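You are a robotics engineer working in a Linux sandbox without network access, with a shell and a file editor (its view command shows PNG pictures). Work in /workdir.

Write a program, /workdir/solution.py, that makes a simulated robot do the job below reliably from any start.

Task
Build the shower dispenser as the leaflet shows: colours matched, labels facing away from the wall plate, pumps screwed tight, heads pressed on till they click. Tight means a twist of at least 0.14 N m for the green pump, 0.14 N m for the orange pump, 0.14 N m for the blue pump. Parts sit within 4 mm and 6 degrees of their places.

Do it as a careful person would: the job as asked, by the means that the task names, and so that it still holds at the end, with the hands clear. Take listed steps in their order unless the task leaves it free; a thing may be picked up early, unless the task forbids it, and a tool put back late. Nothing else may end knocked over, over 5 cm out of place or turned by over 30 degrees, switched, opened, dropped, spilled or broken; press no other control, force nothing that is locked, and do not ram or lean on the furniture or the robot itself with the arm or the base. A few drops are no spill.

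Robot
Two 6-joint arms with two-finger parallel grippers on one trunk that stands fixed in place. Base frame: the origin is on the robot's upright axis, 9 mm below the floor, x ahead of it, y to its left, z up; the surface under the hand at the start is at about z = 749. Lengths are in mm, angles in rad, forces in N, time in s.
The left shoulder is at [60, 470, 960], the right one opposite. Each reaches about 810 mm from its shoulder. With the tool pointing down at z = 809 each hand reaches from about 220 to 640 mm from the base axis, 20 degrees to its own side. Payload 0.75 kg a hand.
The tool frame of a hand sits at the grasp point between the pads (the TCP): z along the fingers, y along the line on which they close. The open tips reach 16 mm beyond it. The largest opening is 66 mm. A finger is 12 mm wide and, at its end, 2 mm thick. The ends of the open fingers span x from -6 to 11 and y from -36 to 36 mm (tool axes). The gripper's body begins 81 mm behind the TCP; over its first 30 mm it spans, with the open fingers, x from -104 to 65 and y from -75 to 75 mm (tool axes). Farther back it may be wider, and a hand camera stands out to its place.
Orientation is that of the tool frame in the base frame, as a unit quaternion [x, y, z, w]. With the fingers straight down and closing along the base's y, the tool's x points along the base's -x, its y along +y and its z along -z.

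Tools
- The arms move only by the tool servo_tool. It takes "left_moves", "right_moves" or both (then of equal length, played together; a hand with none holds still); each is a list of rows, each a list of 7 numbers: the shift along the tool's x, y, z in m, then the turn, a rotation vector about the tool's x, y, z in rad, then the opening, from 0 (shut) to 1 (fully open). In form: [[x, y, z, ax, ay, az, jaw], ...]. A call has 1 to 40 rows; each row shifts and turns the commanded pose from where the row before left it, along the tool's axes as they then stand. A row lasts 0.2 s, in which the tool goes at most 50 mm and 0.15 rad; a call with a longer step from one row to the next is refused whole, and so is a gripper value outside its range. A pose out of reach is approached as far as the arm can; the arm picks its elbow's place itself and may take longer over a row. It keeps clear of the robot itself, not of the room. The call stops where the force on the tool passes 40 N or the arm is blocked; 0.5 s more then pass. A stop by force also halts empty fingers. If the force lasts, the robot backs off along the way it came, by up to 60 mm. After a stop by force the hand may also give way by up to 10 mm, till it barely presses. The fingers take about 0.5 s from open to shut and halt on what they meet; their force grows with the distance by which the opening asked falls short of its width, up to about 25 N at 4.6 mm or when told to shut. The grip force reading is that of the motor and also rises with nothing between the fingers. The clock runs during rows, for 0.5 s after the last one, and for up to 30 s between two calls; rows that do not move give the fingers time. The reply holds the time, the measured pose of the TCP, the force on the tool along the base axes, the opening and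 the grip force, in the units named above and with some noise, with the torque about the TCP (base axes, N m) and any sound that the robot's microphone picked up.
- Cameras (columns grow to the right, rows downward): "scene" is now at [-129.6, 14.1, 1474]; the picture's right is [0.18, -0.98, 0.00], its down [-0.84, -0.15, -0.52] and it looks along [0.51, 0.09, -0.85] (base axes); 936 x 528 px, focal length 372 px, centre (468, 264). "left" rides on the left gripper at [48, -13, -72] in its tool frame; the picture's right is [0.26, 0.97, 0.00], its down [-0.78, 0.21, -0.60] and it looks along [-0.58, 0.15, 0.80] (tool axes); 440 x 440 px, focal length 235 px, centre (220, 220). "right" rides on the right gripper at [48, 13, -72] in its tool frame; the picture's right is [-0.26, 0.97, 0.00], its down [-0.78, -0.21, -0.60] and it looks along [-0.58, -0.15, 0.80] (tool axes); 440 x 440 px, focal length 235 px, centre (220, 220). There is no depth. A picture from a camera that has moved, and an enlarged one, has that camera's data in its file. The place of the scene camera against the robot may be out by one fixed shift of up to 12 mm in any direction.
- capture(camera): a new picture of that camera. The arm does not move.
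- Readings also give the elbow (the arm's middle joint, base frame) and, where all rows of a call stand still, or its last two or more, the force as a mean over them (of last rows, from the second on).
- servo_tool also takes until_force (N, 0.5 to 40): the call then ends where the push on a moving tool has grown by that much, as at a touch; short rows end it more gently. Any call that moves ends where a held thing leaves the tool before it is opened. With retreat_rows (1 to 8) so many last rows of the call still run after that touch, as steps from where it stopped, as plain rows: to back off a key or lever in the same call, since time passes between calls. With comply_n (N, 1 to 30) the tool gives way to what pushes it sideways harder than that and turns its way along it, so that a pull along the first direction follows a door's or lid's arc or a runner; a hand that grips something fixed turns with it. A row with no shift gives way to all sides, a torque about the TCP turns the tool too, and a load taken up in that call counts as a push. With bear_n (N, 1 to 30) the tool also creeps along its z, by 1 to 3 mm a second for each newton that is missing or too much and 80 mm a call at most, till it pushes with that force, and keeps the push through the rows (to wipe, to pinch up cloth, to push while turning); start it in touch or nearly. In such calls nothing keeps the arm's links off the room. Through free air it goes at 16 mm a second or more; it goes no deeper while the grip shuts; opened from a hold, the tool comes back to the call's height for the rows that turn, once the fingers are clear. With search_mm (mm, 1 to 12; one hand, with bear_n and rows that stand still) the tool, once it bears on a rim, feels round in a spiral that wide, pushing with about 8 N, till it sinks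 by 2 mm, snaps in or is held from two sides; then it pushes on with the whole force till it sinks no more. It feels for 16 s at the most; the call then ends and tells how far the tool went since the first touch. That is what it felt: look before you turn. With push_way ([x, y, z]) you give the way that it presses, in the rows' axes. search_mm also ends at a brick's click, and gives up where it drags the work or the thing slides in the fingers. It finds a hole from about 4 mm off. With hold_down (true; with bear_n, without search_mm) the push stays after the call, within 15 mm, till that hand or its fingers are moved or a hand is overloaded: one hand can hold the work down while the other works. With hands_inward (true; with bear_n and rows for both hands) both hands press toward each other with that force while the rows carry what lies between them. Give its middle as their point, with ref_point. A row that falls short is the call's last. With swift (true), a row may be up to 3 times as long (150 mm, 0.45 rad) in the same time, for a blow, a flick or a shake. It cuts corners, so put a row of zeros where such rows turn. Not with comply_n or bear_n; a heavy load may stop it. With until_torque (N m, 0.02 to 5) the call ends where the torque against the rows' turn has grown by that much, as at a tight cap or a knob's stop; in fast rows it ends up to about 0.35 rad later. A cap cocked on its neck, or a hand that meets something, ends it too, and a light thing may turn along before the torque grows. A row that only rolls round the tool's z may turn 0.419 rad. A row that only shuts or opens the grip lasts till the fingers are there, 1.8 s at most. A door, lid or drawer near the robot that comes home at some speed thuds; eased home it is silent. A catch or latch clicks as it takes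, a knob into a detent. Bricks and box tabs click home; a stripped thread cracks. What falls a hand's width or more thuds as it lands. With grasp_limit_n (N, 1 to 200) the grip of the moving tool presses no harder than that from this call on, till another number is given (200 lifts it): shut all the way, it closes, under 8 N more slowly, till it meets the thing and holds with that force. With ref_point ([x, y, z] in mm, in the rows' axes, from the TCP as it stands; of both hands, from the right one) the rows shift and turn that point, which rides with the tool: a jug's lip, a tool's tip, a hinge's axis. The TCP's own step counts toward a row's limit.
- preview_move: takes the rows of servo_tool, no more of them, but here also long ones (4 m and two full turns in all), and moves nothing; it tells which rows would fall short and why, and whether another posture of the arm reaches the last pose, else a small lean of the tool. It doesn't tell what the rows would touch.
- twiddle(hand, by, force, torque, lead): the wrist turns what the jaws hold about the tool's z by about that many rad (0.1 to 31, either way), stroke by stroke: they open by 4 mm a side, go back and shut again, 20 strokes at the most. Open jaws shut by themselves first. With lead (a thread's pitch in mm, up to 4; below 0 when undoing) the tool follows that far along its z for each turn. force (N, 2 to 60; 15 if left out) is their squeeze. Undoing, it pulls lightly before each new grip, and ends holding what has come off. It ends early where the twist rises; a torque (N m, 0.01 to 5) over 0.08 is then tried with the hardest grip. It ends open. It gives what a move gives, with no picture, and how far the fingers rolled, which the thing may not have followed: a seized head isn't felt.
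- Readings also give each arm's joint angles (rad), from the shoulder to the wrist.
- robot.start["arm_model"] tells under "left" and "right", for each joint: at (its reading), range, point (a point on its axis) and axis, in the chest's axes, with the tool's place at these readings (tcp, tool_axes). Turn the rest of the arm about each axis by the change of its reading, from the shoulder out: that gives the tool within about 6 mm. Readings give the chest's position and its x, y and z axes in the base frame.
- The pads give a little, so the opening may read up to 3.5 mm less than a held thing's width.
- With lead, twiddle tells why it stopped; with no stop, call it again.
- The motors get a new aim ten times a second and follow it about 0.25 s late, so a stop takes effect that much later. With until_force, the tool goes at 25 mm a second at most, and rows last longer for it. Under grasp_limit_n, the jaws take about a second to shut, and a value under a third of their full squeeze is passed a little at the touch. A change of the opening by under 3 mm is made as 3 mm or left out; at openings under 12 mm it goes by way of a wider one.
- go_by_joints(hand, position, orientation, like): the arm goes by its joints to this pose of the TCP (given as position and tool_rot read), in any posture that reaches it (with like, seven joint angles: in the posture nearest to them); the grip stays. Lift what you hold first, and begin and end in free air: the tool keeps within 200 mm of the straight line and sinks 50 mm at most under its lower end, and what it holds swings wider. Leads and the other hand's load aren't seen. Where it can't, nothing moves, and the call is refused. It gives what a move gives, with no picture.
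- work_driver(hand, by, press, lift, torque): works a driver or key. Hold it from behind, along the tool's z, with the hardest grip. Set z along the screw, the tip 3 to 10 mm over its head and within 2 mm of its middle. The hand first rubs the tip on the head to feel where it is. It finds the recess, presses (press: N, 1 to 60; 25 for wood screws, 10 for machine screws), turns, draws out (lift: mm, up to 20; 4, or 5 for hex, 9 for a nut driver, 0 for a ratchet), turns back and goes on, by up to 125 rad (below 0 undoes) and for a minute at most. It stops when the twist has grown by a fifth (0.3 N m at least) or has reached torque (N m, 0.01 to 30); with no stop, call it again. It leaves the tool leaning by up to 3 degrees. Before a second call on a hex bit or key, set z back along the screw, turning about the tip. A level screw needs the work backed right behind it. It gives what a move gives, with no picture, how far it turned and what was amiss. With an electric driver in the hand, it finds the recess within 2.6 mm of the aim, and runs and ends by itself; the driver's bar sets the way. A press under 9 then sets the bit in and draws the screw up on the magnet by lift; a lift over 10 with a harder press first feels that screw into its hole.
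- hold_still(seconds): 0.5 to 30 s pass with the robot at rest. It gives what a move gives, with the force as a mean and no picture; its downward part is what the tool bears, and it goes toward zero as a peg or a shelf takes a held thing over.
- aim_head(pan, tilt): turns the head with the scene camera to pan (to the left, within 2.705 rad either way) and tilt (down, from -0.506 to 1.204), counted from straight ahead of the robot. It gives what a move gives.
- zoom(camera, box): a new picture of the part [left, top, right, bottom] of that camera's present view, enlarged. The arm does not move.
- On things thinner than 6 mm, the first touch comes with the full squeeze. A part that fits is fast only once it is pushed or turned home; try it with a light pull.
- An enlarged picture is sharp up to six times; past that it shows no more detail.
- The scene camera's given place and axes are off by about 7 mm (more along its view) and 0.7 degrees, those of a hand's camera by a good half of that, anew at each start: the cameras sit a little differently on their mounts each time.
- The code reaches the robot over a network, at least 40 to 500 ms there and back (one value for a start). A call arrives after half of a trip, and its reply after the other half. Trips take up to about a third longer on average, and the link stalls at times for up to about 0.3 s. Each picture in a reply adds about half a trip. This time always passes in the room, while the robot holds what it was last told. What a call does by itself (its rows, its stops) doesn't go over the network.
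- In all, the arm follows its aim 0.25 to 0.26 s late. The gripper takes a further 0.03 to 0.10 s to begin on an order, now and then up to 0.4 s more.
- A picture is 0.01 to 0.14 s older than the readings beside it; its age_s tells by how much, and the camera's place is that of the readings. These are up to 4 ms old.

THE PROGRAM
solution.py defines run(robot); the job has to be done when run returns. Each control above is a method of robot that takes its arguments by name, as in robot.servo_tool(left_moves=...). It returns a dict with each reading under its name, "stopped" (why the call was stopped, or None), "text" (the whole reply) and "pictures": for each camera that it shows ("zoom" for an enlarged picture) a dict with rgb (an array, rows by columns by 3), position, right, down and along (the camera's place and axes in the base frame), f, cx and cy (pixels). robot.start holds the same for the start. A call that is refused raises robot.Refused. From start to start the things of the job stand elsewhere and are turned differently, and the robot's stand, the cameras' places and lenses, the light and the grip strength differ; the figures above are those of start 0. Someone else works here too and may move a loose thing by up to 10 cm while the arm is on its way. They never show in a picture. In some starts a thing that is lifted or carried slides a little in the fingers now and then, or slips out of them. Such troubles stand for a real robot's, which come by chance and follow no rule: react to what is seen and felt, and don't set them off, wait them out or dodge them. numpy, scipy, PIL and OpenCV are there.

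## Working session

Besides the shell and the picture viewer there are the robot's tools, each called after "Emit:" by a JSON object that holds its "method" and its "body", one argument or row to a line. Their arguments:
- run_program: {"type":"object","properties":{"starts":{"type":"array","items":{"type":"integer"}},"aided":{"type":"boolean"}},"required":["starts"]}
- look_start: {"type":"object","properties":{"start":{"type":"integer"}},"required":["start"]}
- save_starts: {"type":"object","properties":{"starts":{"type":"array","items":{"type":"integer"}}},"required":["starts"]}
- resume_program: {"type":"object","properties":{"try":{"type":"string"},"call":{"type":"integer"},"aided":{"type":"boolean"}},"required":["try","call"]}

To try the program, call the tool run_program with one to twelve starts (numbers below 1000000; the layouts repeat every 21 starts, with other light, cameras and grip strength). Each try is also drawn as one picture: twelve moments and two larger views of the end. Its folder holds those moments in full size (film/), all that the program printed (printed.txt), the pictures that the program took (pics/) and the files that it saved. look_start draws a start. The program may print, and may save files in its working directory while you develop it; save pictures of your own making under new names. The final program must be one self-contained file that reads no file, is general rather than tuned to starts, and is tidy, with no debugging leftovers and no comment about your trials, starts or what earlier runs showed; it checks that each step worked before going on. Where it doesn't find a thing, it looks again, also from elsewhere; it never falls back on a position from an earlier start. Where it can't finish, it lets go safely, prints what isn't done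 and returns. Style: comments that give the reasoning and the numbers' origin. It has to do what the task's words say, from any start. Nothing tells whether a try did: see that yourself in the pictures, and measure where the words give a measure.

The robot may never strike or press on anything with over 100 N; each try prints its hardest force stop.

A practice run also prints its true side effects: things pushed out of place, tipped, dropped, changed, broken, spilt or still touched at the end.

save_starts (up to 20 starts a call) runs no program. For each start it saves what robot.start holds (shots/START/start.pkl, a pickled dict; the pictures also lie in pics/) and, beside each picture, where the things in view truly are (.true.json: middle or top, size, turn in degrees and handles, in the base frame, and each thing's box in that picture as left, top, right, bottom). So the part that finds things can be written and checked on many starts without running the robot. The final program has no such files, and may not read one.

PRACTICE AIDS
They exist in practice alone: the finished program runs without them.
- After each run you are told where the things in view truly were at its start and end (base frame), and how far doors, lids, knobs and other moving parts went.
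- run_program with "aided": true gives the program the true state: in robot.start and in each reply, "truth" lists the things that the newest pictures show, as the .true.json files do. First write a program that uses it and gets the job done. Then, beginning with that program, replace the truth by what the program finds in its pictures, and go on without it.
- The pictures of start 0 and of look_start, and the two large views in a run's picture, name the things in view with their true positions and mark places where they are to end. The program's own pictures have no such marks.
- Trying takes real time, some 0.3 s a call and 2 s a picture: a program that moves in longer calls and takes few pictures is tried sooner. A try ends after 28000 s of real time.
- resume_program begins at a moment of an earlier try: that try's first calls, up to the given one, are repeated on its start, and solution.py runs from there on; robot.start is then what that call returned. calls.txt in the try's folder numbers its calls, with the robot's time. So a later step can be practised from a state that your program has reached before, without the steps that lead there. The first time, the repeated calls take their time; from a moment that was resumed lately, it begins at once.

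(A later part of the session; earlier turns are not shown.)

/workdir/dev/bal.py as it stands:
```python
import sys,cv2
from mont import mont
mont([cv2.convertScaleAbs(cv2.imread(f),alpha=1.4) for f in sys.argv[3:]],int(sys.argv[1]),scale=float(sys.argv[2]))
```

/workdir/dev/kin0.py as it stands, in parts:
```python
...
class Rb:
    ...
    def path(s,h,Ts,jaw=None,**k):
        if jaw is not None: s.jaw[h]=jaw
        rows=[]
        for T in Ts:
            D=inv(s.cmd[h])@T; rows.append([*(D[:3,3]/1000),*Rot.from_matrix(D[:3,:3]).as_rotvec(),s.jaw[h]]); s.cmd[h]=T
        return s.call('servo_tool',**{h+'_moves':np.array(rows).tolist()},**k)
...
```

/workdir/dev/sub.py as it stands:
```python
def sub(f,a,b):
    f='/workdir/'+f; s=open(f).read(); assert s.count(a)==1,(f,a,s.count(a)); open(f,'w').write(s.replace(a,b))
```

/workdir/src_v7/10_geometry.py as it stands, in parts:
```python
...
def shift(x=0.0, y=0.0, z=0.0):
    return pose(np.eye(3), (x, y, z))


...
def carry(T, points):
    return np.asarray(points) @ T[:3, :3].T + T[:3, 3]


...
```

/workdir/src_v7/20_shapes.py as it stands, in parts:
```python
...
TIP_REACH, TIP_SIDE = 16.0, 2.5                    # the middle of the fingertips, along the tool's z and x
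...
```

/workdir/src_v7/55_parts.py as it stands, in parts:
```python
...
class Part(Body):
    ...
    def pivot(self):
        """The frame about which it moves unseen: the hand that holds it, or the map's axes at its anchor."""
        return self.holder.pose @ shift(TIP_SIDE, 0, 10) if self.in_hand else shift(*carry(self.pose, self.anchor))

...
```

```bash
cd /workdir; sed -n '752,830p' runs/055_start57/trace.txt | cut -c1-190 | grep -v PRESS; ls runs/055_start57; ls runs/055_start57/bal | tail -90 | tr '\n' ' '
```

```text
684  1251     mv r   [ 300. -642. 1059.] miss [-0.1 -0.5 -0.7] [-3 -1  3  2 -5  5] F [ 9 -7  3] op 33.9
685  1257     mv l   [301. -98. 826.] miss [ 2.2 -0.6 -1. ] [ -2   7 -10  -5   3  -1] F [-6 15  3] op 65.6
686  1257   look l ghe:0.78 ghe:0.78
686  1257  plan green head left w 22 at [ 309.7 -108.1  750.5] tilt 20 q [ 1.2  1.   1.  -0.   0.8  0. ] cost 0.8
687  1259     mv l   [ 305. -103.  783.] miss [ 1.7  1.1 -1.3] [-5  4 -4  6  5 -1] F [-7 16  4] op 34.6
688  1260     mv l   [ 305. -104.  777.] miss [1.7 1.1 0.6] [-4 -1 -1  2  5 -6] F [-7 15  4] op 34.6
689  1261     mv l   [ 303. -106.  776.] miss [-0.2 -0.8 -0.5] [ 2  2 -1 -7 -4  5] F [-7 16  4] op 34.6
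690  1261   look l ghe:0.78
691  1263     mv l   [ 302. -108.  761.] miss [-2.5  0.4 -0. ] [ 2 -6 11  4 -6  0] F [-8 16  5] op 34.6
692  1264     mv l T [ 306. -111.  753.] miss [ 0.6 -1.4  0.3] [ 1  4 -8 -3  1 -1] F [-7 19  4] op 34.6
693  1265  gripped green head 21.0 of 22 force 25.8
694  1267     mv l   [ 305. -110.  788.] miss [ 0.4 -0.6 -0.1] [ 0  0  1 -2 -5 -1] F [  9 -23  -8] op 21.0
695  1267   look l ghe:0.99 in hand [-2.2 -0.   0.  -0.1 -0.4 -0. ]
695  1267  bring green head GOAL [319.  194.3 899.2] -90
696  1274     mv l   [311. 192. 957.] miss [-1.2  1.5 -1.2] [ 1  3  1 -5  7  1] F [-3  2  2] op 20.8
697  1274   look l br:0.18 br:0.17 pl:0.85 opu:0.59 gco:0.50 oco:0.48 bco:0.44 ghe:0.17 ghe:0.72 gpu:0.80 LOST ['br'] in hand [-2.5 -0.9  0.9 -0.1  0.8 10.3]
698  1277     mv l   [314. 191. 943.] miss [ 1.7 -1.   0.2] [-3  1 -3  4 -4  1] F [-2  1  3] op 20.8
699  1278     mv l   [272. 191. 948.] miss [ 0.4 -0.9  0.8] [ 1  1 -5 -1  2  3] F [10 -8  0] op 20.8
700  1278   look l pl:0.82 opu:0.49 ghe:0.74 ghe:0.74 gpu:0.81 in hand [-2.7 -1.2  1.1  1.1 -1.8  8.8]
701  1278   look l pl:0.83 gpu:0.78 ghe:0.78 ghe:0.73 in hand [-3.1 -0.8  2.   1.4 -2.2  9.4]
702  1281     mv l   [310. 191. 936.] miss [-1.4  0.1  0. ] [ 1 -3  5  2 -2 -2] F [ 1 -1  5] op 20.8
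703  1282     mv l   [311. 192. 929.] miss [0.3 0.1 0.2] [-1  0  0  1  1 -4] F [ 2 -1  5] op 20.8
704  1284     mv l T [311. 191. 925.] miss [ 0.5 -0.9  5.7] [ 0 -9 -8  2 10  3] F [ 1 -1 16] op 20.8
704  1284   FEED green head [ 0.2 -0.6 -1.3] 1.4 depth 1.3 0 elbow 1.65
705  1287     mv l T [310. 192. 921.] miss [ 0.2 -1.   1.6] [ 0 -2 -3  4  2  0] F [ 3 -2 14] op 20.3
705  1287   STIR green head [-1.   0.5 -5.2] 0.9 depth 5.2 0 elbow 1.65
705  1287   DOWN [-1.   0.5 -1.2]
707  1292     mv l   [323. 191. 994.] miss [-0.5  0.3 -0.4] [ 2  3 -2 -3  5  4] F [ 2 -2 -6] op 33.4
708  1292   look l pl:0.86 gpu:0.81 opu:0.59 gco:0.58 oco:0.39 oco:0.46 bco:0.49 ghe:0.55 ghe:0.55
708  1292   RESULT green head [-0.2  0.1 -0.6 -0.3 -2.3 10.7]
709  1299     mv l   [310. 193. 961.] miss [ 1.6  0.2 -0.8] [-4  1  2  2 -8 -6] F [10 -9  0] op 50.4
710  1299   look l br:0.66 pl:0.80!16 gpu:0.64 opu:0.73 gco:0.77 oco:0.60 ghe:0.64 ghe:0.63
711  1299   look l br:0.74!37 br:0.75 pl:0.80 gpu:0.64 gco:0.74 oco:0.41 oco:0.42 ghe:0.47!21
711  1299   SPOUT green head 13.0 [ 0.4 -3.4 34.8]
712  1302     mv l   [309. 193. 930.] miss [-0.1  0.1  0.3] [ 1 -2  1 -2 -1  1] F [ 0 -1  5] op 36.5
713  1303     mv l   [307. 192. 922.] miss [-1.3 -0.3  0.3] [ 2  2 -4  2  9  7] F [ 1 -1  5] op 36.5
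714  1304     mv l   [308. 193. 918.] miss [-0.9  0.5 -3.5] [ 0  7  4  2 -3 -5] F [-4  4  2] op 36.5
715  1305     mv l   [309. 193. 923.] miss [0.7 0.2 1.6] [ 0 -5  0 -3 -1  0] F [ 7 -7 -3] op 36.5
717  1310     mv l T [309. 192. 924.] miss [0.2 0.4 0.2] [ 1 -2  2 -4 -2  0] F [ 7 -9  1] op 21.0
719  1313     mv l   [309. 191. 964.] miss [ 0.6 -0.5 -0.1] [ 0  1 -1 -1 -2  3] F [ 1  1 -6] op 36.0
720  1314     mv l   [307. 193. 962.] miss [0.  0.7 0.3] [ 1 -4  4 -5 -4  5] F [ 1 -1  1] op 49.9
721  1314   look l br:0.68 pl:0.83 gpu:0.74 opu:0.77 gco:0.82 oco:0.68 ghe:0.75 ghe:0.76
722  1314   look l br:0.59!15 pl:0.84 gpu:0.71 gco:0.80 oco:0.40 oco:0.41 ghe:0.73
722  1314   SPOUT green head -2.1 [ 1.  -3.7 33.7]
724  1319     mv l   [309. 194. 946.] miss [0.5 0.1 0.8] [ -3   5 -10   3  14  -2] F [1 0 5] op 5.4
725  1320     mv l   [310. 193. 938.] miss [0.5 0.2 0.7] [-1 -4  3 -1 -5 -1] F [ 2 -2  8] op 5.4
726  1321     mv l T [311. 193. 938.] miss [ 1.4 -0.4  4.5] [-1 -9 -3 -1  1  1] F [-2  2 12] op 5.4
727  1322     mv l T [311. 192. 938.] miss [-1.4  2.4 -0. ] [-2 -8 10  0 -1  1] F [-1  3 11] op 5.4
728  1323     mv l T [312. 192. 938.] miss [-1.1  2.2  0.1] [-2 -6  8 -1 -1  1] F [-5  5 11] op 5.4
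729  1324     mv l T [312. 192. 938.] miss [-0.8  1.8  0.1] [-2 -7  8  0 -3  0] F [ 1 -1 15] op 5.4
730  1325     mv l T [311. 193. 938.] miss [-1.1  2.1  0.1] [-2 -7  8  0 -1  0] F [-1  2 14] op 5.4
731  1326     mv l T [311. 193. 938.] miss [-1.1  2.1  0.1] [ 0 -7  8 -5 -1  3] F [ 1  1 20] op 5.4
732  1327     mv l T [312. 192. 938.] miss [-1.2  1.5 -0.5] [ 1 -5  8 -1 -3  1] F [ 3 -4 27] op 5.4
733  1328     mv l T [312. 193. 938.] miss [-0.9  1.6 -0.2] [ 1 -5  8 -3 -3  1] F [ 1  0 28] op 5.4
734  1329     mv l T [311. 193. 937.] miss [-1.2  2.1 -0.6] [ 1 -5  9 -4 -2  1] F [ 3 -4 34] op 5.4
735  1330     mv l T [312. 193. 937.] miss [-0.4  2.5 -0.3] [-1 -6  9 -5 -2  0] F [ 1  1 36] op 5.4
736  1331    < servo_tool None ['heard: snap']
736  1331     mv l T [311. 195. 931.] miss [-0.9  4.5 -6.1] [-2  6 14 -8 -3  2] F [ 2  0 29] op 6.1
737  1332     mv l T [312. 194. 932.] miss [-0.6  3.3 -5.2] [-4  5 12 -1 -5 -1] F [0 2 0] op 5.9
738  1334     mv l   [311. 193. 961.] miss [-0.5  0.8 -2.1] [-2  1  7  2 -5  0] F [ 1 -1 -8] op 5.4
739  1335     mv l   [305. 194. 960.] miss [0.1 1.  0.1] [-1 -1  1 -3  2 -1] F [  8 -10   1] op 50.2
740  1335   look l br:0.65 pl:0.84 gpu:0.69 opu:0.73 gco:0.81 oco:0.64 ghe:0.80 ghe:0.80
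741  1335   look l br:0.31 br:0.53 pl:0.32 pl:0.35 gpu:0.17!30 gpu:0.51 gco:0.33!61 gco:0.74 oco:0.30 ghe:0.35!27 ghe:0.77
741  1335   SPOUT green head -3.3 [ 1.3 -3.8 29.7]
741  1335 STAGE press the green head on cpu 130
741  1335  plan orange head right w 22 at [ 576.8 -602.1  748.8] tilt 10 q [-0.2  1.   0.9 -0.   1.4 -0.2] cost 1.4
742  1342     mv l   [ 301.  642. 1061.] miss [0.6 0.3 1.2] [-1  1 -5  2  2 -2] F [ 4  3 -4] op 50.2
743  1347     mv r   [ 577. -600.  828.] miss [-0.5  1.9  0.3] [ 4 -4  7 -2 -2 -3] F [-13   3   2] op 65.9
744  1347   look r ohe:0.86
bal
calls.txt
film
film.png
log.pkl
pics
printed.txt
solution.py
state_033.pkl
state_087.pkl
state_128.pkl
state_165.pkl
state_197.pkl
state_230.pkl
state_251.pkl
state_257.pkl
state_291.pkl
state_317.pkl
state_347.pkl
state_384.pkl
state_419.pkl
state_430.pkl
state_499.pkl
state_549.pkl
state_611.pkl
state_663.pkl
state_741.pkl
state_841.pkl
state_920.pkl
state_921.pkl
trace.txt
460.png 463.png 468.png 470.png 472.png 477.png 479.png 482.png 484.png 487.png 489.png 491.png 493.png 496.png 499.png 502.png 512.png 522.png 532.png 548.png 551.png 562.png 572.png 582.png 610.png 613.png 622.png 632.png 643.png 662.png 666.png 670.png 675.png 677.png 683.png 686.png 690.png 695.png 697.png 700.png 701.png 708.png 710.png 711.png 721.png 722.png 740.png 741.png 744.png 748.png 753.png 755.png 761.png 764.png 768.png 773.png 775.png 778.png 779.png 789.png 791.png 792.png 800.png 802.png 803.png 811.png 812.png 820.png 821.png 840.png 841.png 844.png 848.png 853.png 855.png 861.png 863.png 866.png 871.png 873.png 876.png 877.png 884.png 886.png 887.png 897.png 902.png 903.png 919.png 920.png 
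```

```bash
cd /workdir; python3 dev/bal.py 4 0.9 runs/055_start57/bal/{695,697,701,708,721,722,740,741}.png; cat src/60_sight.py
```

```text
# ---------------------------------------------------------------------------------------------
# Looking
# ---------------------------------------------------------------------------------------------

GOOD_FIT, FAIR_FIT = 0.55, 0.42  # the quality that a part needs when found anew, and right where it is expected
DECK = deck_shape()
# The leaflet, an A3 sheet that leans back, with a margin. As black, its drawings are never taken for parts.
LEAFLET, LEAFLET_LEAN = block_shape((-10, -225, 0), (150, 225, 315), BLACK), 0.42
# How far a thing may have moved since it was last seen: untouched, touched, shoved, and in the fingers.
STILL = np.array([0.15, 0.15, 0.03, 3e-4, 3e-4, 0.001])
TOUCHED = np.array([2.5, 2.5, 0.1, 0.002, 0.002, 0.05])
MOVED = np.array([10, 10, 0.3, 0.005, 0.005, 0.2])
GRIPPED = np.array([1.5, 0.3, 1.5, 0.004, 0.05, 0.015])
SLIPPED = np.array([5, 1.5, 7, 0.02, 0.25, 0.1])


def camera_pose(data):
    u, _, v = np.linalg.svd(np.c_[data["right"], data["down"], data["along"]])
    return pose(u @ v, data["position"])


class Camera(Body):
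    def __init__(self, kalman, name, data, local, sigma, holder=None):
        super().__init__(kalman, local, sigma)
        self.name, self.holder = name, holder
        self.focal, self.centre = data["f"], np.array([data["cx"], data["cy"]])
        self.size = np.array(data["rgb"].shape[1::-1])
        self.tint = None  # the table's colour as this camera shows it, at unit brightness
        self.opening = FULL_OPENING

    def pixels(self, points):
        points = carry(inverse(self.pose), points)
        return points[..., :2] / np.maximum(points[..., 2:], 10) * self.focal + self.centre

    def fingers(self, opening):
        """Balls in a hand camera's frame that cover what it sees of its own hand."""
        balls = hand_balls(opening)
        balls = np.c_[carry(inverse(self.local), balls[:, :3]), balls[:, 3] + 2]
        return balls[np.linalg.norm(balls[:, :3], axis=1) > 1.3 * balls[:, 3]]

    def framed(self, points):
        """Which points, given in a hand camera's frame, are in its picture and not behind the open fingers."""
        inside = abs(points[:, :2]).max(1) * self.focal < points[:, 2] * self.size[0] / 2.1
        return inside & ~meets_balls(unit(points), self.fingers(FULL_OPENING))


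class Sight:
    """Takes pictures and keeps the map in step with them."""

    def __init__(self, robot, kalman):
        self.robot, self.kalman = robot, kalman
        self.table = Body(kalman, shift(z=741), [0, 0, 10, 0, 0, 0])
        self.parts = make_parts(kalman)
        self.scene = self.table_rim = None
        self.leaflet = None  # its pose in the scene camera's frame, with which the map corrects it

    def fixtures(self):
        return [(DECK, np.eye(4))] + ([] if self.leaflet is None else [(LEAFLET, self.scene.pose @ self.leaflet)])

    def known(self):
        return [part for part in self.parts.values() if part.known]

    def loose(self):
        return [part for part in self.known() if part.movable and part.holder is None]

    def on_plane(self, camera, rays, height=0.0):
        """Where rays of a camera meet the level plane at this height above the table."""
        T = camera.pose
        rays = rays @ T[:3, :3].T
        return T[:3, 3] + rays * (self.table.pose[2, 3] + height - T[2, 3]) / np.minimum(rays[:, 2:], -1e-3)

    def inside_rim(self, points):
        """How far inside the table's rim each point lies."""
        along = unit(np.roll(self.table_rim, -1, 0) - self.table_rim)
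        offset = points[..., None, :2] - self.table_rim
        return (along[:, 0] * offset[..., 1] - along[:, 1] * offset[..., 0]).min(-1)

    def _balance(self, camera, data):
        """The picture divided by the table's colour in it."""
        rgb = data["rgb"].astype(np.float32)
        small = cv2.blur(rgb, (5, 5))[2::6, 2::6] + 1
        v, u = grid(np.arange(small.shape[0]), np.arange(small.shape[1])).T * 6 + 2
        x, y, _ = self.on_plane(camera, np.c_[u - data["cx"], v - data["cy"], np.full(len(u), data["f"])]).T
        level = small.mean(2).ravel()
        tints = small.reshape(-1, 3) / level[:, None]
        # In front of the robot, most of what is bright and pale is table.
        likely = (abs(x - 470) < 220) & (abs(y) < 450) & (level > 60) & (np.ptp(tints, axis=1) < 0.6)
        if camera.tint is None:
            camera.tint = np.median(tints[likely], 0)
        alike = (abs(tints - camera.tint).max(1) < 0.025) & (level > 50)
        if (alike & likely).mean() > 0.15:
            camera.tint = np.median(tints[alike & likely], 0)
        brightness = np.percentile(level[alike], 60) if alike.mean() > 0.03 else 140
        return rgb / (camera.tint * brightness).astype(np.float32)

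    def _zoom(self, camera, low, high):
        box = [int(v) for v in (*low, *high)]
        return self.robot.zoom(camera=camera.name, box=box)["pictures"]["zoom"]

    def picture(self, camera, points=None):
        """A new picture, enlarged (five times at most) to frame these points of the map."""
        size = camera.size
        if points is not None:
            pixels = np.clip(camera.pixels(points), 0, camera.size)
            size = camera.size * np.clip(((np.ptp(pixels, axis=0) + 24) / camera.size).max(), 0.2, 1)
        if size[0] > 0.9 * camera.size[0]:
            data = self.robot.capture(camera=camera.name)["pictures"][camera.name]
        else:
            low = np.clip((pixels.min(0) + pixels.max(0) - size) / 2, 0, camera.size - size)
            data = self._zoom(camera, low, low + size)
        return Picture(self._balance(camera, data), data["f"], (data["cx"], data["cy"]),
                       camera.fingers(camera.opening) if camera.holder else None)

    def aim_scene_camera(self):
        """Points the head at the table, once and for all, and finds the table's rim."""
        self.robot.aim_head(pan=0, tilt=0.85)
        data = self.robot.capture(camera="scene")["pictures"]["scene"]
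        self.scene = Camera(self.kalman, "scene", data, camera_pose(data), [7, 7, 9, 0.01, 0.01, 0.01])
        picture = Picture(self._balance(self.scene, data), data["f"], (data["cx"], data["cy"]))
        pixels = grid(np.arange(picture.size[1]), np.arange(picture.size[0]))[:, ::-1]
        points = self.on_plane(self.scene, picture.rays(pixels))
        top = (picture.label == TABLE) & (abs(picture.signals[GREY]) < 0.05) & (picture.signals[BRIGHT] > -0.4)
        top &= (points[:, 0] < 800).reshape(top.shape)
        top = cv2.morphologyEx(cv2.medianBlur(top.astype(np.uint8), 3), cv2.MORPH_OPEN, np.ones((5, 5), np.uint8))
        _, patch, stats, _ = cv2.connectedComponentsWithStats(top)
        largest = points[patch.ravel() == 1 + stats[1:, cv2.CC_STAT_AREA].argmax(), :2]
        self.table_rim = cv2.approxPolyDP(cv2.convexHull(largest.astype(np.float32)), 6, True)[:, 0].astype(float)

    def panorama(self):
        """The whole table from the scene camera, put together from six pictures enlarged three times."""
        camera, tile = self.scene, self.scene.size // 3
        corners = camera.pixels(np.array([(x, y, z) for x, z in ((190, 730), (800, 1020)) for y in (-680, 680)]))
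        low, high = np.clip([corners.min(0), corners.max(0) - tile], 0, camera.size - tile)
        origin = np.floor(np.minimum(low, high))
        size = tuple(3 * int(v) for v in np.maximum(low, high) + tile - origin)
        centre = 3 * (camera.centre - origin)
        total = np.zeros((size[1], size[0], 4), np.float32)
        for corner in grid(np.linspace(low[0], high[0], 3), np.linspace(low[1], high[1], 2)):
            data = self._zoom(camera, corner, corner + tile)
            # Weights that fade towards each tile's rim leave no seams to be taken for edges.
            fade = np.outer(*(np.minimum(np.arange(n) + 1, n - np.arange(n)) for n in data["rgb"].shape[:2]))
            layer = np.dstack([self._balance(camera, data) * fade[..., None], fade]).astype(np.float32)
            scale = 3 * camera.focal / data["f"]
            offset = centre - 0.5 - scale * (np.array([data["cx"], data["cy"]]) - 0.5)
            total += cv2.warpAffine(layer, np.c_[np.eye(2) * scale, offset], size)
        return Picture(total[..., :3] / np.maximum(total[..., 3:], 1e-3), 3 * camera.focal, centre)

    def find_leaflet(self, panorama):
        """Stands the leaflet where the least table shows just inside its outline, and the most just outside."""
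        feet = (self.table.pose @ level_poses(np.arange(560, 860, 7), np.arange(-500, 501, 14), np.arange(-0.5, 0.51, 0.05))
                @ turn("y", LEAFLET_LEAN))
        across, up = np.linspace(-200, 200, 21), (6, 20, 40, 60)

        def table_share(points):
            pixels = panorama.pixels(carry_each(inverse(self.scene.pose) @ feet, points))
            return (panorama.label_at(pixels) == TABLE).mean(1)

        merit = (table_share(grid([0], across, [-6])) + table_share(grid([0], (-222, 222), up))
                 - 4 * table_share(grid([0], across, up)))
        self.leaflet = inverse(self.scene.pose) @ feet[merit.argmax()]

    def _others(self, eye, *ignored):
        """The shapes and poses of all else that is known, in the frame of an eye."""
        items = self.fixtures() + [part.item for part in self.known() if part not in ignored]
        return [(shape, inverse(eye) @ T) for shape, T in items]

    def unhidden(self, eye, points, *ignored):
        """Which points have none of the known things between them and the eye."""
        distances = cast_scene(self._others(shift(*eye), *ignored), unit(points - eye))[0]
        return distances > np.linalg.norm(points - eye, axis=1) - 3

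    def follow(self, camera, picture, part, stirs=(STILL, MOVED)):
        """Fits a part near its place in the map, and takes a good fit in. Returns True if it is there,
        False if it clearly is not, and None if the picture cannot tell.

        stirs are ever wider doubts about how far it has moved; the map takes over the first that explains it.
        """
        guess, rows = relative(part, camera)
        if part.kind == "rack":
            return True
        if picture.focal < 0.55 * np.linalg.norm(carry(guess, part.anchor)):  # pixels a mm
            return None
        others, doubt, best, missing = self._others(camera.pose, part), self.kalman.doubt(rows), None, True
        for sigma in stirs:
            root = part.stirred(part.footing.pivot, sigma)
            fit = Fit(picture, part.shape, guess, doubt + root @ root.T, others)
            if part.in_hand:
                fit.quality *= 1.25  # from so close, glints and the fingers' reflections spoil a fifth of the outline
            trace("follow", camera, picture, part, fit)
            quality = fit.quality * (fit.surprise < 22)  # chance leaves 1 in 1000 above 22
            missing &= quality < 0.27 if fit.seen > 40 else sigma is not stirs[0]
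            expected = sigma is stirs[0] and np.linalg.norm(fit.twist[:3]) < 8
            needed = FAIR_FIT if expected else max(GOOD_FIT, best[0].quality + 0.08 if best else 0)
            if fit.seen > 40 and quality > needed:
                best = fit, sigma, root @ root.T
            if fit.seen <= 40 or (best and (sigma is STILL or fit.quality > 0.8)):
                break
        if best is None:
            return False if missing else None
        fit, sigma, stir = best
        share = max((0.17, 0.45, 1), key=lambda share: fit.evidence(doubt + share ** 2 * stir))
        self.kalman.loosen(part.footing, share * sigma)
        self.kalman.update(rows, fit.info, fit.pull)
        return True

    def _patches(self, camera, picture, part):
        """Boxes round the patches of the part's material, over the table, that no known thing explains."""
        mask = cv2.morphologyEx((picture.label == part.material).astype(np.uint8), cv2.MORPH_OPEN,
                                np.ones((3, 3), np.uint8))[::2, ::2].copy()
        v, u = np.nonzero(mask)
        rays = picture.rays(2.0 * np.c_[u, v])
        inside = np.maximum(*(self.inside_rim(self.on_plane(camera, rays, h)) for h in (0, part.anchor[2]))) > -40
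        mask[v[~inside], u[~inside]] = 0
        v, u, rays = v[inside], u[inside], rays[inside]
        material = cast_scene(self._others(camera.pose, part), rays)[1]
        explained = np.zeros_like(mask)
        explained[v, u] = np.isin(material, (part.material, BLACK)) if part.material in COLOURS else material != TABLE
        mask[cv2.dilate(explained, np.ones((5, 5), np.uint8)) > 0] = 0
        mask = cv2.morphologyEx(mask, cv2.MORPH_CLOSE, np.ones((5, 5), np.uint8))
        _, _, stats, middles = cv2.connectedComponentsWithStats(mask)
        distance = np.linalg.norm(self.on_plane(camera, picture.rays(2 * middles)) - camera.pose[:3, 3], axis=1)
        area = stats[:, cv2.CC_STAT_AREA] * (2 * distance / picture.focal) ** 2
        # A patch under a tenth of the part's usual area is too little to tell what it is.
        least = 40 if part.kind in ("collar", "pump", "head") else 500
        order = [k for k in np.argsort(-area) if k > 0 and area[k] > least][:8]
        return [(2.0 * stats[k, :2], 2.0 * (stats[k, :2] + stats[k, 2:4])) for k in order]

    def clues(self, camera, picture, part):
        """The places on the table at which the part's material shows unexplained."""
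        middles = np.reshape([(low + high) / 2 for low, high in self._patches(camera, picture, part)], (-1, 2))
        return self.on_plane(camera, picture.rays(middles), 12)

    def _guesses(self, camera, picture, part, rests):
        """For each patch, way of resting and heading: the best place of the part's outline, and its score."""
        view, guesses = inverse(camera.pose), []
        headings = {"collar": 24 if len(rests) > 1 else 1, "head": 24, "bottle": 24}.get(part.kind, 72)
        for patch, (low, high) in enumerate(self._patches(camera, picture, part)):
            middle = (low + high)[None] / 2
            spot = self.on_plane(camera, picture.rays(middle), rests[0][2, 3])
            scale = picture.focal / carry(view, spot)[0, 2]
            if scale < 0.7:  # with fewer pixels a mm, the small parts of one colour look alike
                continue
            tolerance = (4 if part.shape.reach > 100 else 2.5) * scale
            half = np.minimum(0.35 * (high - low), 100 * scale) + 0.3 * min(part.shape.reach, 60) * scale
            shifts = grid(*(np.arange(-h, h, max(tolerance, h / 14)) for h in half))
            margin = 2 * part.shape.reach * scale
            field = EdgeField(picture, low - margin, high + margin, tolerance)
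            for rest, angle in itertools.product(rests, full_circle(headings)):
                lying = self.table.pose @ turn("z", angle) @ rest
                anchor, height = carry(lying, part.anchor), carry(rest, part.anchor)[2]

                def placed(pixel):
                    return shift(*self.on_plane(camera, picture.rays(pixel), height)[0] - anchor) @ lying

                outline = Outline(picture, part.shape, view @ placed(middle))
                if len(outline) >= 10:
                    scores = field.score(outline, shifts[:, None]) / (outline.trust.sum() + 5)
                    guesses.append((scores.max(), patch, rest, placed(middle + shifts[scores.argmax()])))
        return sorted(guesses, key=lambda guess: -guess[0])

    def find(self, camera, picture, part, rests):
        """Searches the whole picture for a part that lies in one of these ways, and enters it in the map."""
        view, others, tried, best = inverse(camera.pose), self._others(camera.pose, part), [], None
        table, table_rows = relative(self.table, camera)
        for _, patch, rest, T in self._guesses(camera, picture, part, rests):
            same_patch = [old for old_patch, old in tried if old_patch == patch]
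            if len(same_patch) >= 4 or any(np.linalg.norm(to_twist(inverse(T) @ old)[3:]) < 0.4 for old in same_patch):
                continue
            tried.append((patch, T))
            camera_doubt = self.kalman.doubt(adjoint(inverse(T) @ self.table.pose) @ table_rows)
            for sigma in {"pump": [PROPPED], "rack": [FLAT]}.get(part.kind, [FLAT, PROPPED]):
                doubt = spread(T, np.minimum(sigma, [3, 3, 3, 0.15, 0.15, 4 / part.shape.reach]))
                # Along the line of sight only the part's size tells where it is.
                sight = np.r_[unit(inverse(view @ T)[:3, 3]), 0, 0, 0]
                doubt += np.outer(sight, sight) * (camera_doubt[:3, :3].trace() + sigma[2] ** 2)
                doubt[3:, 3:] += camera_doubt[3:, 3:]
                fit = Fit(picture, part.shape, view @ T, part.without_spin(doubt), others)
                merit = fit.quality * fit.seen / (fit.seen + 15) - (0.1 if sigma is PROPPED else 0)
                if fit.quality > GOOD_FIT and fit.seen > 50 and (best is None or merit > best[0]):
                    best = merit, fit, rest, sigma
                trace("find", camera, picture, part, fit)
                if not 0.2 < fit.quality < 0.75:
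                    break
            if len(tried) >= 7:
                break
        if best is None:
            return False
        _, fit, rest, sigma = best
        part.known = True
        self.kalman.reset(part, None, camera.pose @ fit.pose, [50, 50, 50, 0.5, 0.5, 0.5])
        trust = 0.02 if part.kind == "rack" else 0.5  # the rack's model is only good enough to keep clear of it
        self.kalman.update(relative(part, camera)[1], trust * fit.info, trust * (fit.pull - fit.info @ fit.twist))
        self.lay(part, rest, sigma)
        trace("found", camera, picture, part, fit)
        return True

    def find_stack(self, panorama, stack):
        """Slides and turns a stack of parts over the table to where the picture best shows their colours."""
        footing, slides = stack[0].footing, np.arange(-120, 121, 8)
        poses, merit = footing.pose @ level_poses(slides, slides, np.arange(-0.9, 0.91, 0.09)), 0
        for part in stack:
            points = carry(inverse(footing.pose) @ part.pose, DICE.choice(part.shape.skin, int(part.shape.reach)))
            labels = panorama.label_at(panorama.pixels(carry_each(inverse(self.scene.pose) @ poses, points)))
            merit += (labels == part.material).sum(1) - (labels == TABLE).sum(1)
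        footing.local = poses[merit.argmax()]
        self.kalman.loosen(footing, MOVED)

    def lay(self, part, rest, sigma):
        """Tells the map that the part rests on the table in this way."""
        T = inverse(self.table.pose) @ part.pose
        wanted = turn("z", heading(T @ inverse(rest))) @ rest
        wanted[:2, 3] = T[:2, 3]
        self.kalman.pin(part, self.table, wanted, sigma)
```

View /workdir/pics/m.png

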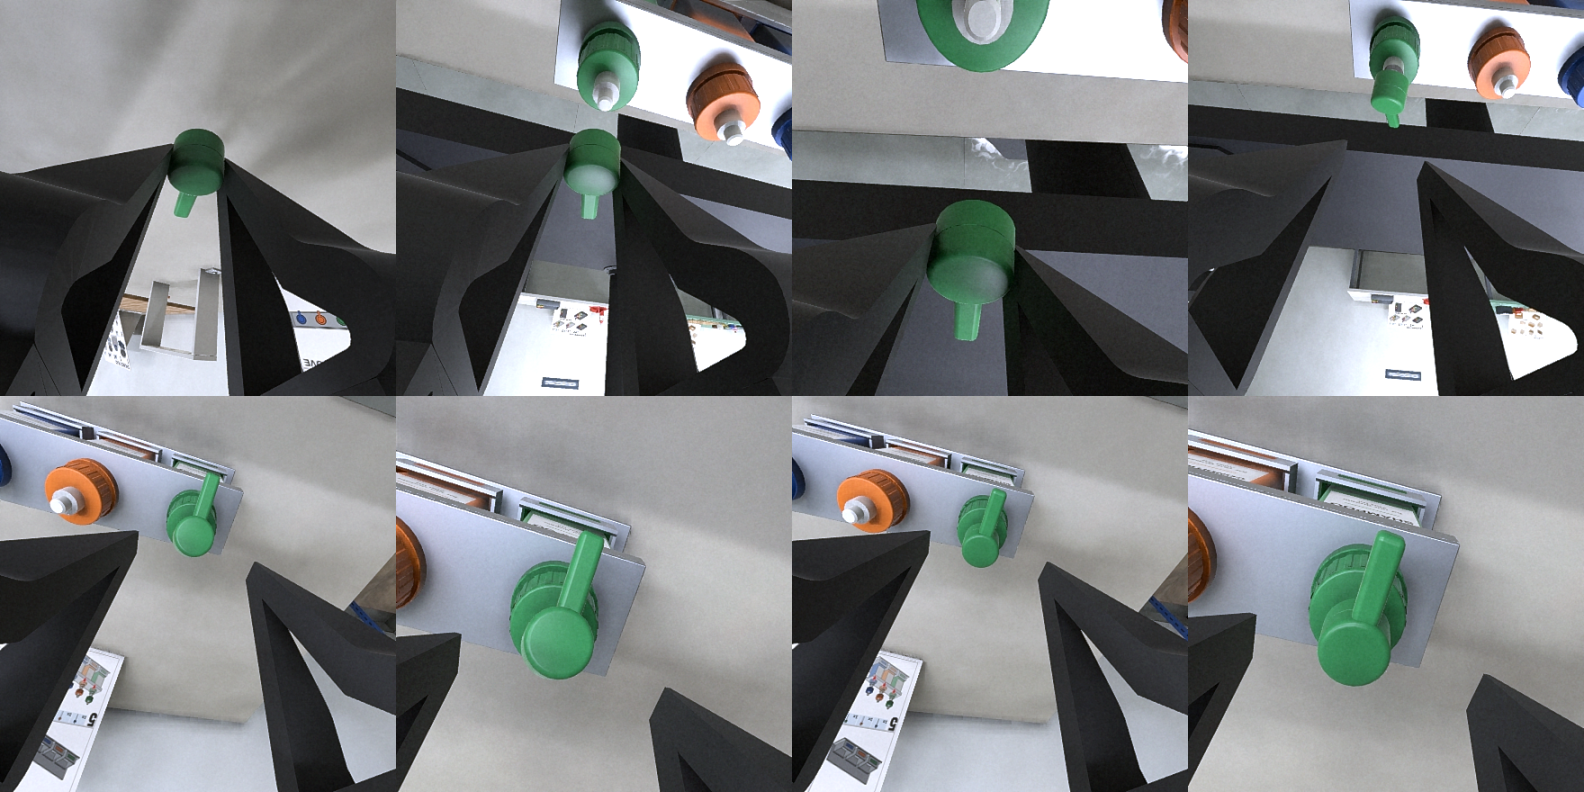

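```bash
cd /workdir; cat src/50_world.py | sed -n 1,100p; grep -n "SETBACK" runs/055_start52/trace.txt | cut -c1-250
```

```text
# ---------------------------------------------------------------------------------------------
# The map: one Kalman filter over the parts' poses and the errors of arms and cameras.
# Its frame is the base frame, levelled with the table.
# ---------------------------------------------------------------------------------------------

FREE = 1e3  # a standard deviation that leaves a direction open


class Filter:
    """Holds the joint covariance; each node keeps its own mean and owns a slice of the state."""

    SIZE = 162  # two arms of 24 numbers, and 6 each for three cameras, the table and 15 things

    def __init__(self):
        self.nodes, self.used, self.covariance = [], 0, np.zeros((self.SIZE, self.SIZE))

    def add(self, node, sigma):
        node.slot = slice(self.used, self.used + len(sigma))
        node.rows = np.eye(self.SIZE)[node.slot]
        self.covariance[node.slot, node.slot] = np.diag(np.square(sigma))
        self.used += len(sigma)
        self.nodes.append(node)

    def doubt(self, rows):
        return rows @ self.covariance @ rows.T

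    def update(self, rows, info, pull):
        """Takes in evidence, in information form, on the six quantities rows @ state."""
        gain = self.covariance @ rows.T @ np.linalg.inv(np.eye(6) + info @ self.doubt(rows))
        self.covariance -= gain @ info @ rows @ self.covariance
        self.covariance = (self.covariance + self.covariance.T) / 2
        for node in self.nodes:
            node.nudge(gain[node.slot] @ pull)

    def redefine(self, slot, rows):
        """From now on the state's slot stands for rows @ state."""
        change = np.eye(self.SIZE)
        change[slot] = rows
        self.covariance = change @ self.covariance @ change.T

    def loosen(self, part, sigma, frame=None):
        """The part, with all that rides on it, may have moved by sigma along and about a frame's axes."""
        rows = part.rows.T @ part.stirred(part.pivot if frame is None else frame, sigma)
        self.covariance += rows @ rows.T

    def reset(self, part, holder, local, sigma):
        """Forgets where the part was, and puts it at this pose on a holder, or, with none, in the map."""
        part.local, part.holder = local, holder
        self.redefine(part.slot, 0 * part.rows)
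        self.covariance[part.slot, part.slot] = np.diag(part.shows * sigma) ** 2

    def hand_over(self, node, holder):
        """From now on the node rides with this holder, or, with none, stays where it is."""
        T, rows = relative(node, holder) if holder else node.locate()
        self.redefine(node.slot, rows)
        node.local, node.holder = T, holder

    def pin(self, node, reference, wanted, sigma):
        """The node is at this pose in the reference's frame, within sigma along and about that frame's axes."""
        T, rows = relative(node, reference)
        axes = upright_axes(T) / sigma
        self.update(rows, axes @ axes.T, axes @ axes.T @ to_twist(inverse(T) @ wanted))


def relative(node, reference):
    """Pose of a node in another's frame, and the rows that give its error twist from the state."""
    (T, rows), (base, base_rows) = node.locate(), reference.locate()
    T = inverse(base) @ T
    return T, rows - adjoint(inverse(T)) @ base_rows


class Body:
    """A node with a pose of its own: in the map, or on its holder, which is a hand or the part that it sits on."""

    def __init__(self, kalman, local, sigma):
        self.local, self.holder = local, None
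        kalman.add(self, sigma)

    def nudge(self, twist):
        self.local = self.local @ from_twist(twist)

    def locate(self):
        if self.holder is None:
            return self.local, self.rows
        T, rows = self.holder.locate()
        return T @ self.local, self.rows + adjoint(inverse(self.local)) @ rows

    @property
    def pose(self):
        return self.holder.pose @ self.local if self.holder else self.local


class ArmModel:
    """Where an arm's tool truly is, given the joint angles that are read.

    The errors are an offset and a give under load for each joint, and a twist of the whole arm. Against
    measured poses these leave about 0.4 mm and 0.1 degrees; that rest, the play, is drawn anew as the arm moves.
    """

66: 64   151 SETBACK the left arm has no clear way ['place_bracket', 'bring', 'carry_on', 'travel', 'route']
96:100   237 SETBACK the bracket has slipped ['place_bracket', 'bring', 'pick', 'grip', 'check_grip']
269:252   506 SETBACK the label of the blue bottle faces the wall plate ['fit_bottle']
383:352   714 SETBACK the left arm was stopped: stopped in row 26 (left hand): the force on the tool passed its limit at 40 N (the readings are from after the stop); the commanded pose is now the measured one ['fit_collar', 'fit', 'feed', 'dip', 'hom
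411:381   776 SETBACK the green bottle is not where it was ['fit_collar', 'fit', 'look_ahead']
```

```bash
cd /workdir; python3 - <<'E'
import sys; sys.path.insert(0,'dev')
from sub import sub
sub('src/55_parts.py','''or the map's axes at its anchor."""
        return self.holder.pose @ shift(TIP_SIDE, 0, 10) if self.in_hand else shift(*carry(self.pose, self.anchor))''','''or the map's axes on its own axis."""
        return self.holder.pose @ shift(TIP_SIDE, 0, 10) if self.in_hand else shift(*carry(self.pose, self.anchor * (0, 0, 1)))''')
E
sed -n '366,412p' runs/055_start52/trace.txt | cut -c1-200
```

```text
338   665     mv l T [ 306. -216.  904.] miss [-0.9 -0.8  7.7] [-1 -7 -7  8  8 -6] F [ 12 -22  -1] op 36.8
339   665   look l gco:0.89 in hand [ 0.2 -0.1  0.3  0.   0.9  0.1]
339   665   FEED green collar [-1.3 -0.2  0.5] 1.4 depth -0.8 0 elbow 0.61
340   670     mv l T [ 307. -216.  899.] miss [-1.2 -1.1  3.1] [ 1 -3 -1  5 -2 -2] F [-11  23   3] op 36.8
341   670   look l gco:0.52!22 gco:0.92 in hand [-5.4  0.1  1.5  0.7 21.7 -0.7]
341   670   STIR green collar [-0.6 -2.3 -4.3] 21.8 depth -0.3 0 elbow 0.62
342   674     mv l T [ 306. -215.  898.] miss [-2.  -1.7  4.3] [  1   0 -10   9   6   0] F [-2  4  6] op 36.8
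343   674   look l gco:0.85 in hand [-5.2  0.1  1.3  0.8 22.4 -0.8]
343   674   STIR green collar [-0.2 -1.1 -4.5] 21.9 depth -0.1 0 elbow 0.61
344   678     mv l   [ 282. -165.  915.] miss [ 0.4 -1.6  5.3] [  0 -17  21   3 -20  -7] F [ 10 -25  -3] op 36.8
345   679     mv l   [ 278. -165.  906.] miss [ 1.   0.4 -0.3] [ -1  -7  16  -3 -10  -1] F [-9 21  2] op 36.8
346   679   look l obo:0.50 br:0.40 br:0.46 pl:0.68 gco:0.87 gbo:0.71 gbo:0.75 in hand [-5.1  0.1  1.4  0.8 22.3 -0.8]
347   679   look l gbo:0.72 obo:0.58 br:0.63 pl:0.75 opu:0.82 gco:0.76 gco:0.76 ohe:0.86 in hand [-5.   0.2  2.   0.9 21.8 -0.8]
348   683     mv l   [ 276. -166.  901.] miss [-4.5  0.2 -3.3] [6 3 2 0 7 0] F [-7 16  1] op 36.8
351   706    < servo_tool stopped in row 26 (left hand): the force on the tool passed its limit at 40 N (the readings are from after the stop); the commanded pose is now the measured one ['stopped in 
351   706     mv l   [225.  13. 895.] miss [  46.3 -124.8   65.7] [    3 -2018  3932   179 -2001  -559] F [-4 10  0] op 36.8
352   714     mv l   [ 306. -220.  949.] miss [ 2.8 -2.2  9.8] [ -2   8 -39  -9  11  12] F [-13  24  -2] op 36.8
352   714 SETBACK the left arm was stopped: stopped in row 26 (left hand): the force on the tool passed its limit at 40 N (the readings are from after the stop); the commanded pose is now the measured
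352   714 STAGE setback cpu 100
353   715  bring green collar relay [430.    0.  735.4] -75
354   722     mv l   [429.  11. 804.] miss [-0.5 -1.9  0.9] [ 2  2 -7  3  6 -5] F [ 2 -2  4] op 36.8
355   722   look l br:0.01 bpu:0.77 gco:1.04 LOST ['br'] in hand [-5.   0.2  2.   0.9 21.7 -0.8]
356   724     mv l   [429.  12. 776.] miss [ 0.  -0.2  0.1] [  2   2  -8 -15   9  23] F [ 2 -3  5] op 36.8
357   725     mv l   [428.  13. 768.] miss [-1.5  0.4  0.1] [  0  -4   9  10  -4 -10] F [ 3 -3  4] op 36.8
358   727     mv l T [429.  13. 758.] miss [-0.3  0.1  0.7] [ 0 -3  5  5 -4 -4] F [-10  10   7] op 36.8
360   731     mv l   [425.  30. 830.] miss [ 1.  -0.4 -0.9] [ 0  3 -2 -3 -4  0] F [ 12 -12  -7] op 49.7
361   731   look l bbo:0.00 bbo:0.00 br:0.01 br:0.07 bpu:0.70 gco:0.81 LOST ['bbo', 'br']
362   738     mv l   [ 298.  642. 1059.] miss [-1.7  1.  -1.3] [ -8  -3   7   3  -5 -12] F [10  6  3] op 49.7
368   738   look s gbo:0.00 gbo:0.00 obo:0.00 obo:0.00 bbo:0.00 bbo:0.00 br:0.02 br:0.06 pl:0.03 pl:0.04 gpu:0.86 opu:0.83 bpu:0.78 gco:0.86 oco:0.87 bco:0.87 ghe:0.81 ohe:0.84 gbo:0.05!18 gbo:0.04 ob
368   738  plan green collar right w 37 at [429.8  -1.  754.3] tilt 20 q [ 0.9  0.9  1.2  0.3  0.7 -0.6] cost 0.9
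369   760     mv r   [422.  -9. 836.] miss [-1.1  2.5  2.9] [ 3 -5  1  6 -4 -9] F [-5 -5  4] op 65.5
370   760   look r oco:0.82 bco:0.81 gco:0.84
370   760  plan green collar right w 37 at [429.5  -1.3 754.3] tilt 20 q [ 0.9  0.9  1.2  0.3  0.7 -0.6] cost 0.5
371   763     mv r   [426.  -7. 788.] miss [ 0.8 -3.  -2.6] [-3  3  1 -5  5  3] F [-10 -11   4] op 49.7
372   764     mv r   [428.  -4. 783.] miss [ 1.8 -1.1  0.1] [-4  2 -6  0  7 -1] F [ -9 -11   4] op 49.7
373   765     mv r   [426.  -3. 783.] miss [0.6 0.4 0.2] [ 0  0  1 -1 -5  2] F [-1 -2  3] op 49.7
374   765   look r gco:0.85
375   767     mv r   [425.   0. 766.] miss [-1.8  0.9 -0.2] [ 3 -1  2  0 -1  5] F [ -9 -10   5] op 49.7
376   768     mv r T [427.   0. 758.] miss [-0.9 -0.6 -0.8] [-1  1  1  6  4 -5] F [-12 -12   6] op 49.3
377   770  gripped green collar 36.8 of 37 force 32.7
378   772     mv r   [427.  -0. 792.] miss [ 0.3 -1.1 -1.5] [-1  4 -4 -5  7  3] F [ 7  8 -8] op 36.8
379   772   look r gco:1.06 oco:0.81 bco:0.82 in hand [ 0.4 -0.2  0.3 -0.2  0.   0. ]
379   772  bring green collar GOAL [169.5 -91.1 858.8] 150
380   776     mv r   [166. -88. 937.] miss [-0.2 -1.2  0.1] [ -1  -9  12   2 -12  -4] F [ 6 12 -1] op 36.8
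381   776   look r obo:0.00 obo:0.00 pl:0.09 pl:0.10 gco:0.93 gbo:0.00 gbo:0.00 LOST ['obo', 'pl', 'gbo'] in hand [ 0.4 -0.2  0.2 -0.2  0.4  0. ]
381   776 SETBACK the green bottle is not where it was ['fit_collar', 'fit', 'look_ahead']
381   776 STAGE setback cpu 117
```

```bash
cd /workdir; cat src/40_kinematics.py; sed -n 100,150p src/50_world.py; grep -n "model.solve" src/*.py | cut -c1-170
```

```text
# ---------------------------------------------------------------------------------------------
# Arm kinematics. Link lengths and joint ranges are those of robot.start["arm_model"], whose third
# joint is a dummy; the six others are waist, shoulder, elbow, forearm roll, wrist pitch and roll.
# ---------------------------------------------------------------------------------------------

UPPER_ARM, UPPER_ARM_KINK, FOREARM, HAND = 305.85, 0.19596, 300.0, 199.8
# The ranges keep a margin, and keep the elbow and the wrist bent, away from their singular postures.
JOINT_LOW = np.array([-1.3, -1.1, 0.42, -2.8, 0.25, -2.92])
JOINT_HIGH = np.array([1.6, 1.2, 2.9, 2.8, 2.12, 2.92])


def chain(side, q):
    """Points and axes of the six joints, and the tool's pose, by the nominal model (side: right 1, left -1)."""
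    waist = shift(60, -470 * side, 960) @ turn("z", side * q[0])
    elbow = waist @ turn("y", q[1] + UPPER_ARM_KINK) @ shift(z=UPPER_ARM) @ turn("y", q[2] - UPPER_ARM_KINK)
    wrist = elbow @ shift(z=FOREARM) @ turn("z", side * q[3])
    tool = wrist @ turn("y", q[4]) @ turn("z", side * q[5]) @ shift(z=HAND)
    points = np.array([T[:3, 3] for T in (waist, waist, elbow, wrist, wrist, wrist)])
    axes = np.array([side * waist[:3, 2], waist[:3, 1], waist[:3, 1],
                     side * wrist[:3, 2], wrist[:3, 1], side * tool[:3, 2]])
    return points, axes, tool


def joints_for(side, tools):
    """Joint angles for tool poses (one or an array) by the nominal model; out of reach, the arm points at them."""
    wrist = tools[..., :3, 3] - HAND * tools[..., :3, 2] - (60, -470 * side, 960)
    span = np.minimum(np.linalg.norm(wrist, axis=-1), UPPER_ARM + FOREARM - 2)
    waist = np.arctan2(wrist[..., 1], wrist[..., 0])
    lift = np.arccos(np.clip((UPPER_ARM ** 2 + span ** 2 - FOREARM ** 2) / (2 * UPPER_ARM * span), -1, 1))
    bend = np.arccos(np.clip((span ** 2 - UPPER_ARM ** 2 - FOREARM ** 2) / (2 * UPPER_ARM * FOREARM), -1, 1))
    shoulder = np.arccos(unit(wrist)[..., 2]) - lift
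    cw, sw, cp, sp = (f(a)[..., None] for a in (waist, shoulder + bend) for f in (np.cos, np.sin))
    outward = cw * tools[..., 0, :3] + sw * tools[..., 1, :3]
    x = cp * outward - sp * tools[..., 2, :3]
    y = cw * tools[..., 1, :3] - sw * tools[..., 0, :3]
    z = sp * outward + cp * tools[..., 2, :3]
    return np.stack([side * waist, shoulder - UPPER_ARM_KINK, bend + UPPER_ARM_KINK,
                     side * np.arctan2(y[..., 2], x[..., 2]), np.arccos(np.clip(z[..., 2], -1, 1)),
                     side * np.arctan2(z[..., 1], -z[..., 0])], -1)


def within_range(q):
    return ((q > JOINT_LOW) & (q < JOINT_HIGH)).all(-1)


def limited(q):
    """The nearest angles that the joints can take, using up the ranges' margins."""
    return np.clip(q, JOINT_LOW - 0.08, JOINT_HIGH + 0.02)


def weight_torques(side, q):
    """Torque (N m) of the arm's own weight on each joint, taking 0.8 kg for each of its three links."""
    points, axes, tool = chain(side, q)
    middles = ((points[1] + points[2]) / 2, (points[2] + points[3]) / 2, carry(tool, (-10, 0, -110)))
    torques = np.zeros(6)
    for middle, joints in zip(middles, (2, 3, 6)):
        arm = (middle - points) / 1000
        torques[:joints] += 7.8 * (arm[:, 0] * axes[:, 1] - arm[:, 1] * axes[:, 0])[:joints]
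    return torques


    OFFSET, GIVE, BASE, PLAY = (slice(k, k + 6) for k in range(0, 24, 6))
    PLAY_SIGMA = np.array([0.4] * 3 + [0.002] * 3)

    def __init__(self, kalman, side, q):
        self.kalman, self.side, self.q, self.errors = kalman, side, q, np.zeros(24)
        self.shoulder = shift(60, -470 * side, 960)
        self._located = None
        kalman.add(self, np.r_[0.015, 0.02, 0.02, 0.03, 0.03, 0.04, 0, 0.002, 0.004, 0.012, 0.012, 0,
                               [7] * 3, [0.004] * 3, self.PLAY_SIGMA])

    def nudge(self, change):
        self.errors, self._located = self.errors + change, None

    def _base(self):
        return self.shoulder @ from_twist(self.errors[self.BASE]) @ inverse(self.shoulder)

    def _bend(self, q):
        return self.errors[self.OFFSET] + self.errors[self.GIVE] * weight_torques(self.side, q)

    def true_chain(self, q):
        """True joint points and tool pose at the read angles q."""
        points, _, tool = chain(self.side, q + self._bend(q))
        return carry(self._base(), points), self._base() @ tool @ from_twist(self.errors[self.PLAY])

    def locate(self):
        if self._located is None:
            points, axes, tool = chain(self.side, self.q + self._bend(self.q))
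            screws = adjoint(inverse(tool)) @ np.c_[np.cross(points, axes), axes].T
            rows = np.c_[screws, screws * weight_torques(self.side, self.q),
                         adjoint(inverse(tool) @ self.shoulder), np.eye(6)]
            self._located = self.true_chain(self.q)[1], rows @ self.rows
        return self._located

    @property
    def pose(self):
        return self.locate()[0]

    def solve(self, tools):
        """The angles to be read with the tool truly at these poses; for an array, the give is taken as it is now."""
        q = joints_for(self.side, inverse(self._base()) @ tools @ inverse(from_twist(self.errors[self.PLAY])))
        return q - self._bend(q - self._bend(q) if q.ndim == 1 else self.q)

    def moved_to(self, q):
        kept = np.exp(-np.linalg.norm(q - self.q) / 0.5 - 0.03)
        slot = slice(self.slot.stop - 6, self.slot.stop)
        self.kalman.redefine(slot, kept * self.rows[self.PLAY])
        self.kalman.covariance[slot, slot] += np.diag(self.PLAY_SIGMA ** 2) * (1 - kept ** 2)
        self.errors[self.PLAY] *= kept
        self.q, self._located = q, None

src/65_arm.py:134:        return [limited(self.model.solve(start @ from_twist(share * twist))) for share in shares]
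src/70_room.py:74:        aside = [limited(arm.model.solve(T)) for T in tools if not (arm.held and haul(arm, arm.held, T).any())]
src/75_grasps.py:111:    q, drag = arm.model.solve(stages), np.linalg.norm(way, axis=-1)
src/78_scout.py:94:            q = arm.model.solve(tools)
src/78_scout.py:109:        self.travel(arm, arm.model.solve(tool))
src/80_handler.py:61:        costs += [inertia * np.linalg.norm(arm.model.solve(ready) - arm.q, axis=-1) for arm in self.arms]
src/80_handler.py:107:            ready = limited(arm.model.solve(backed_off(part.pose @ grasp.tool, READY)))
src/80_handler.py:168:        self.travel(arm, arm.model.solve(self.above(arm, place, place.travel + 25)))
src/80_handler.py:260:            self.travel(arm, arm.model.solve(shift(z=45) @ tool))
src/90_job.py:190:            return hidden.mean() + rays[:, 1].mean() + FAR * ~within_range(arm.model.solve(tool))
src/90_job.py:193:        arm.move([limited(arm.model.solve(tool)) for tool in (hover, beside)], 2 * SLOW)
src/90_job.py:196:        arm.move([limited(arm.model.solve(self.above(arm, place, entry + height))) for height in (20, 10)], SLOW)
src/90_job.py:361:        q = np.array([arm.model.solve(shift(*carry(part.pose, (0, 0, 30))) @ attitudes) for arm in self.arms])
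src/90_job.py:369:        return tools[abs(arm.model.solve(tools)[:, 5] + arm.side * 2.85).argmin()]
src/90_job.py:390:        self.travel(arm, arm.model.solve(shift(z=50) @ self.wound_back(arm, pump)))
src/90_job.py:396:                arm.move([arm.model.solve(shift(z=22) @ tool)], FAST)
src/90_job.py:429:        self.travel(arm, arm.model.solve(shift(*carry(head.pose, (0, 0, 60))) @ attitude))
src/90_job.py:463:            q = np.r_[arm.model.solve(level)[:3], arm.nearest(level, TIPS, wrist_only=True)[3:]]
```

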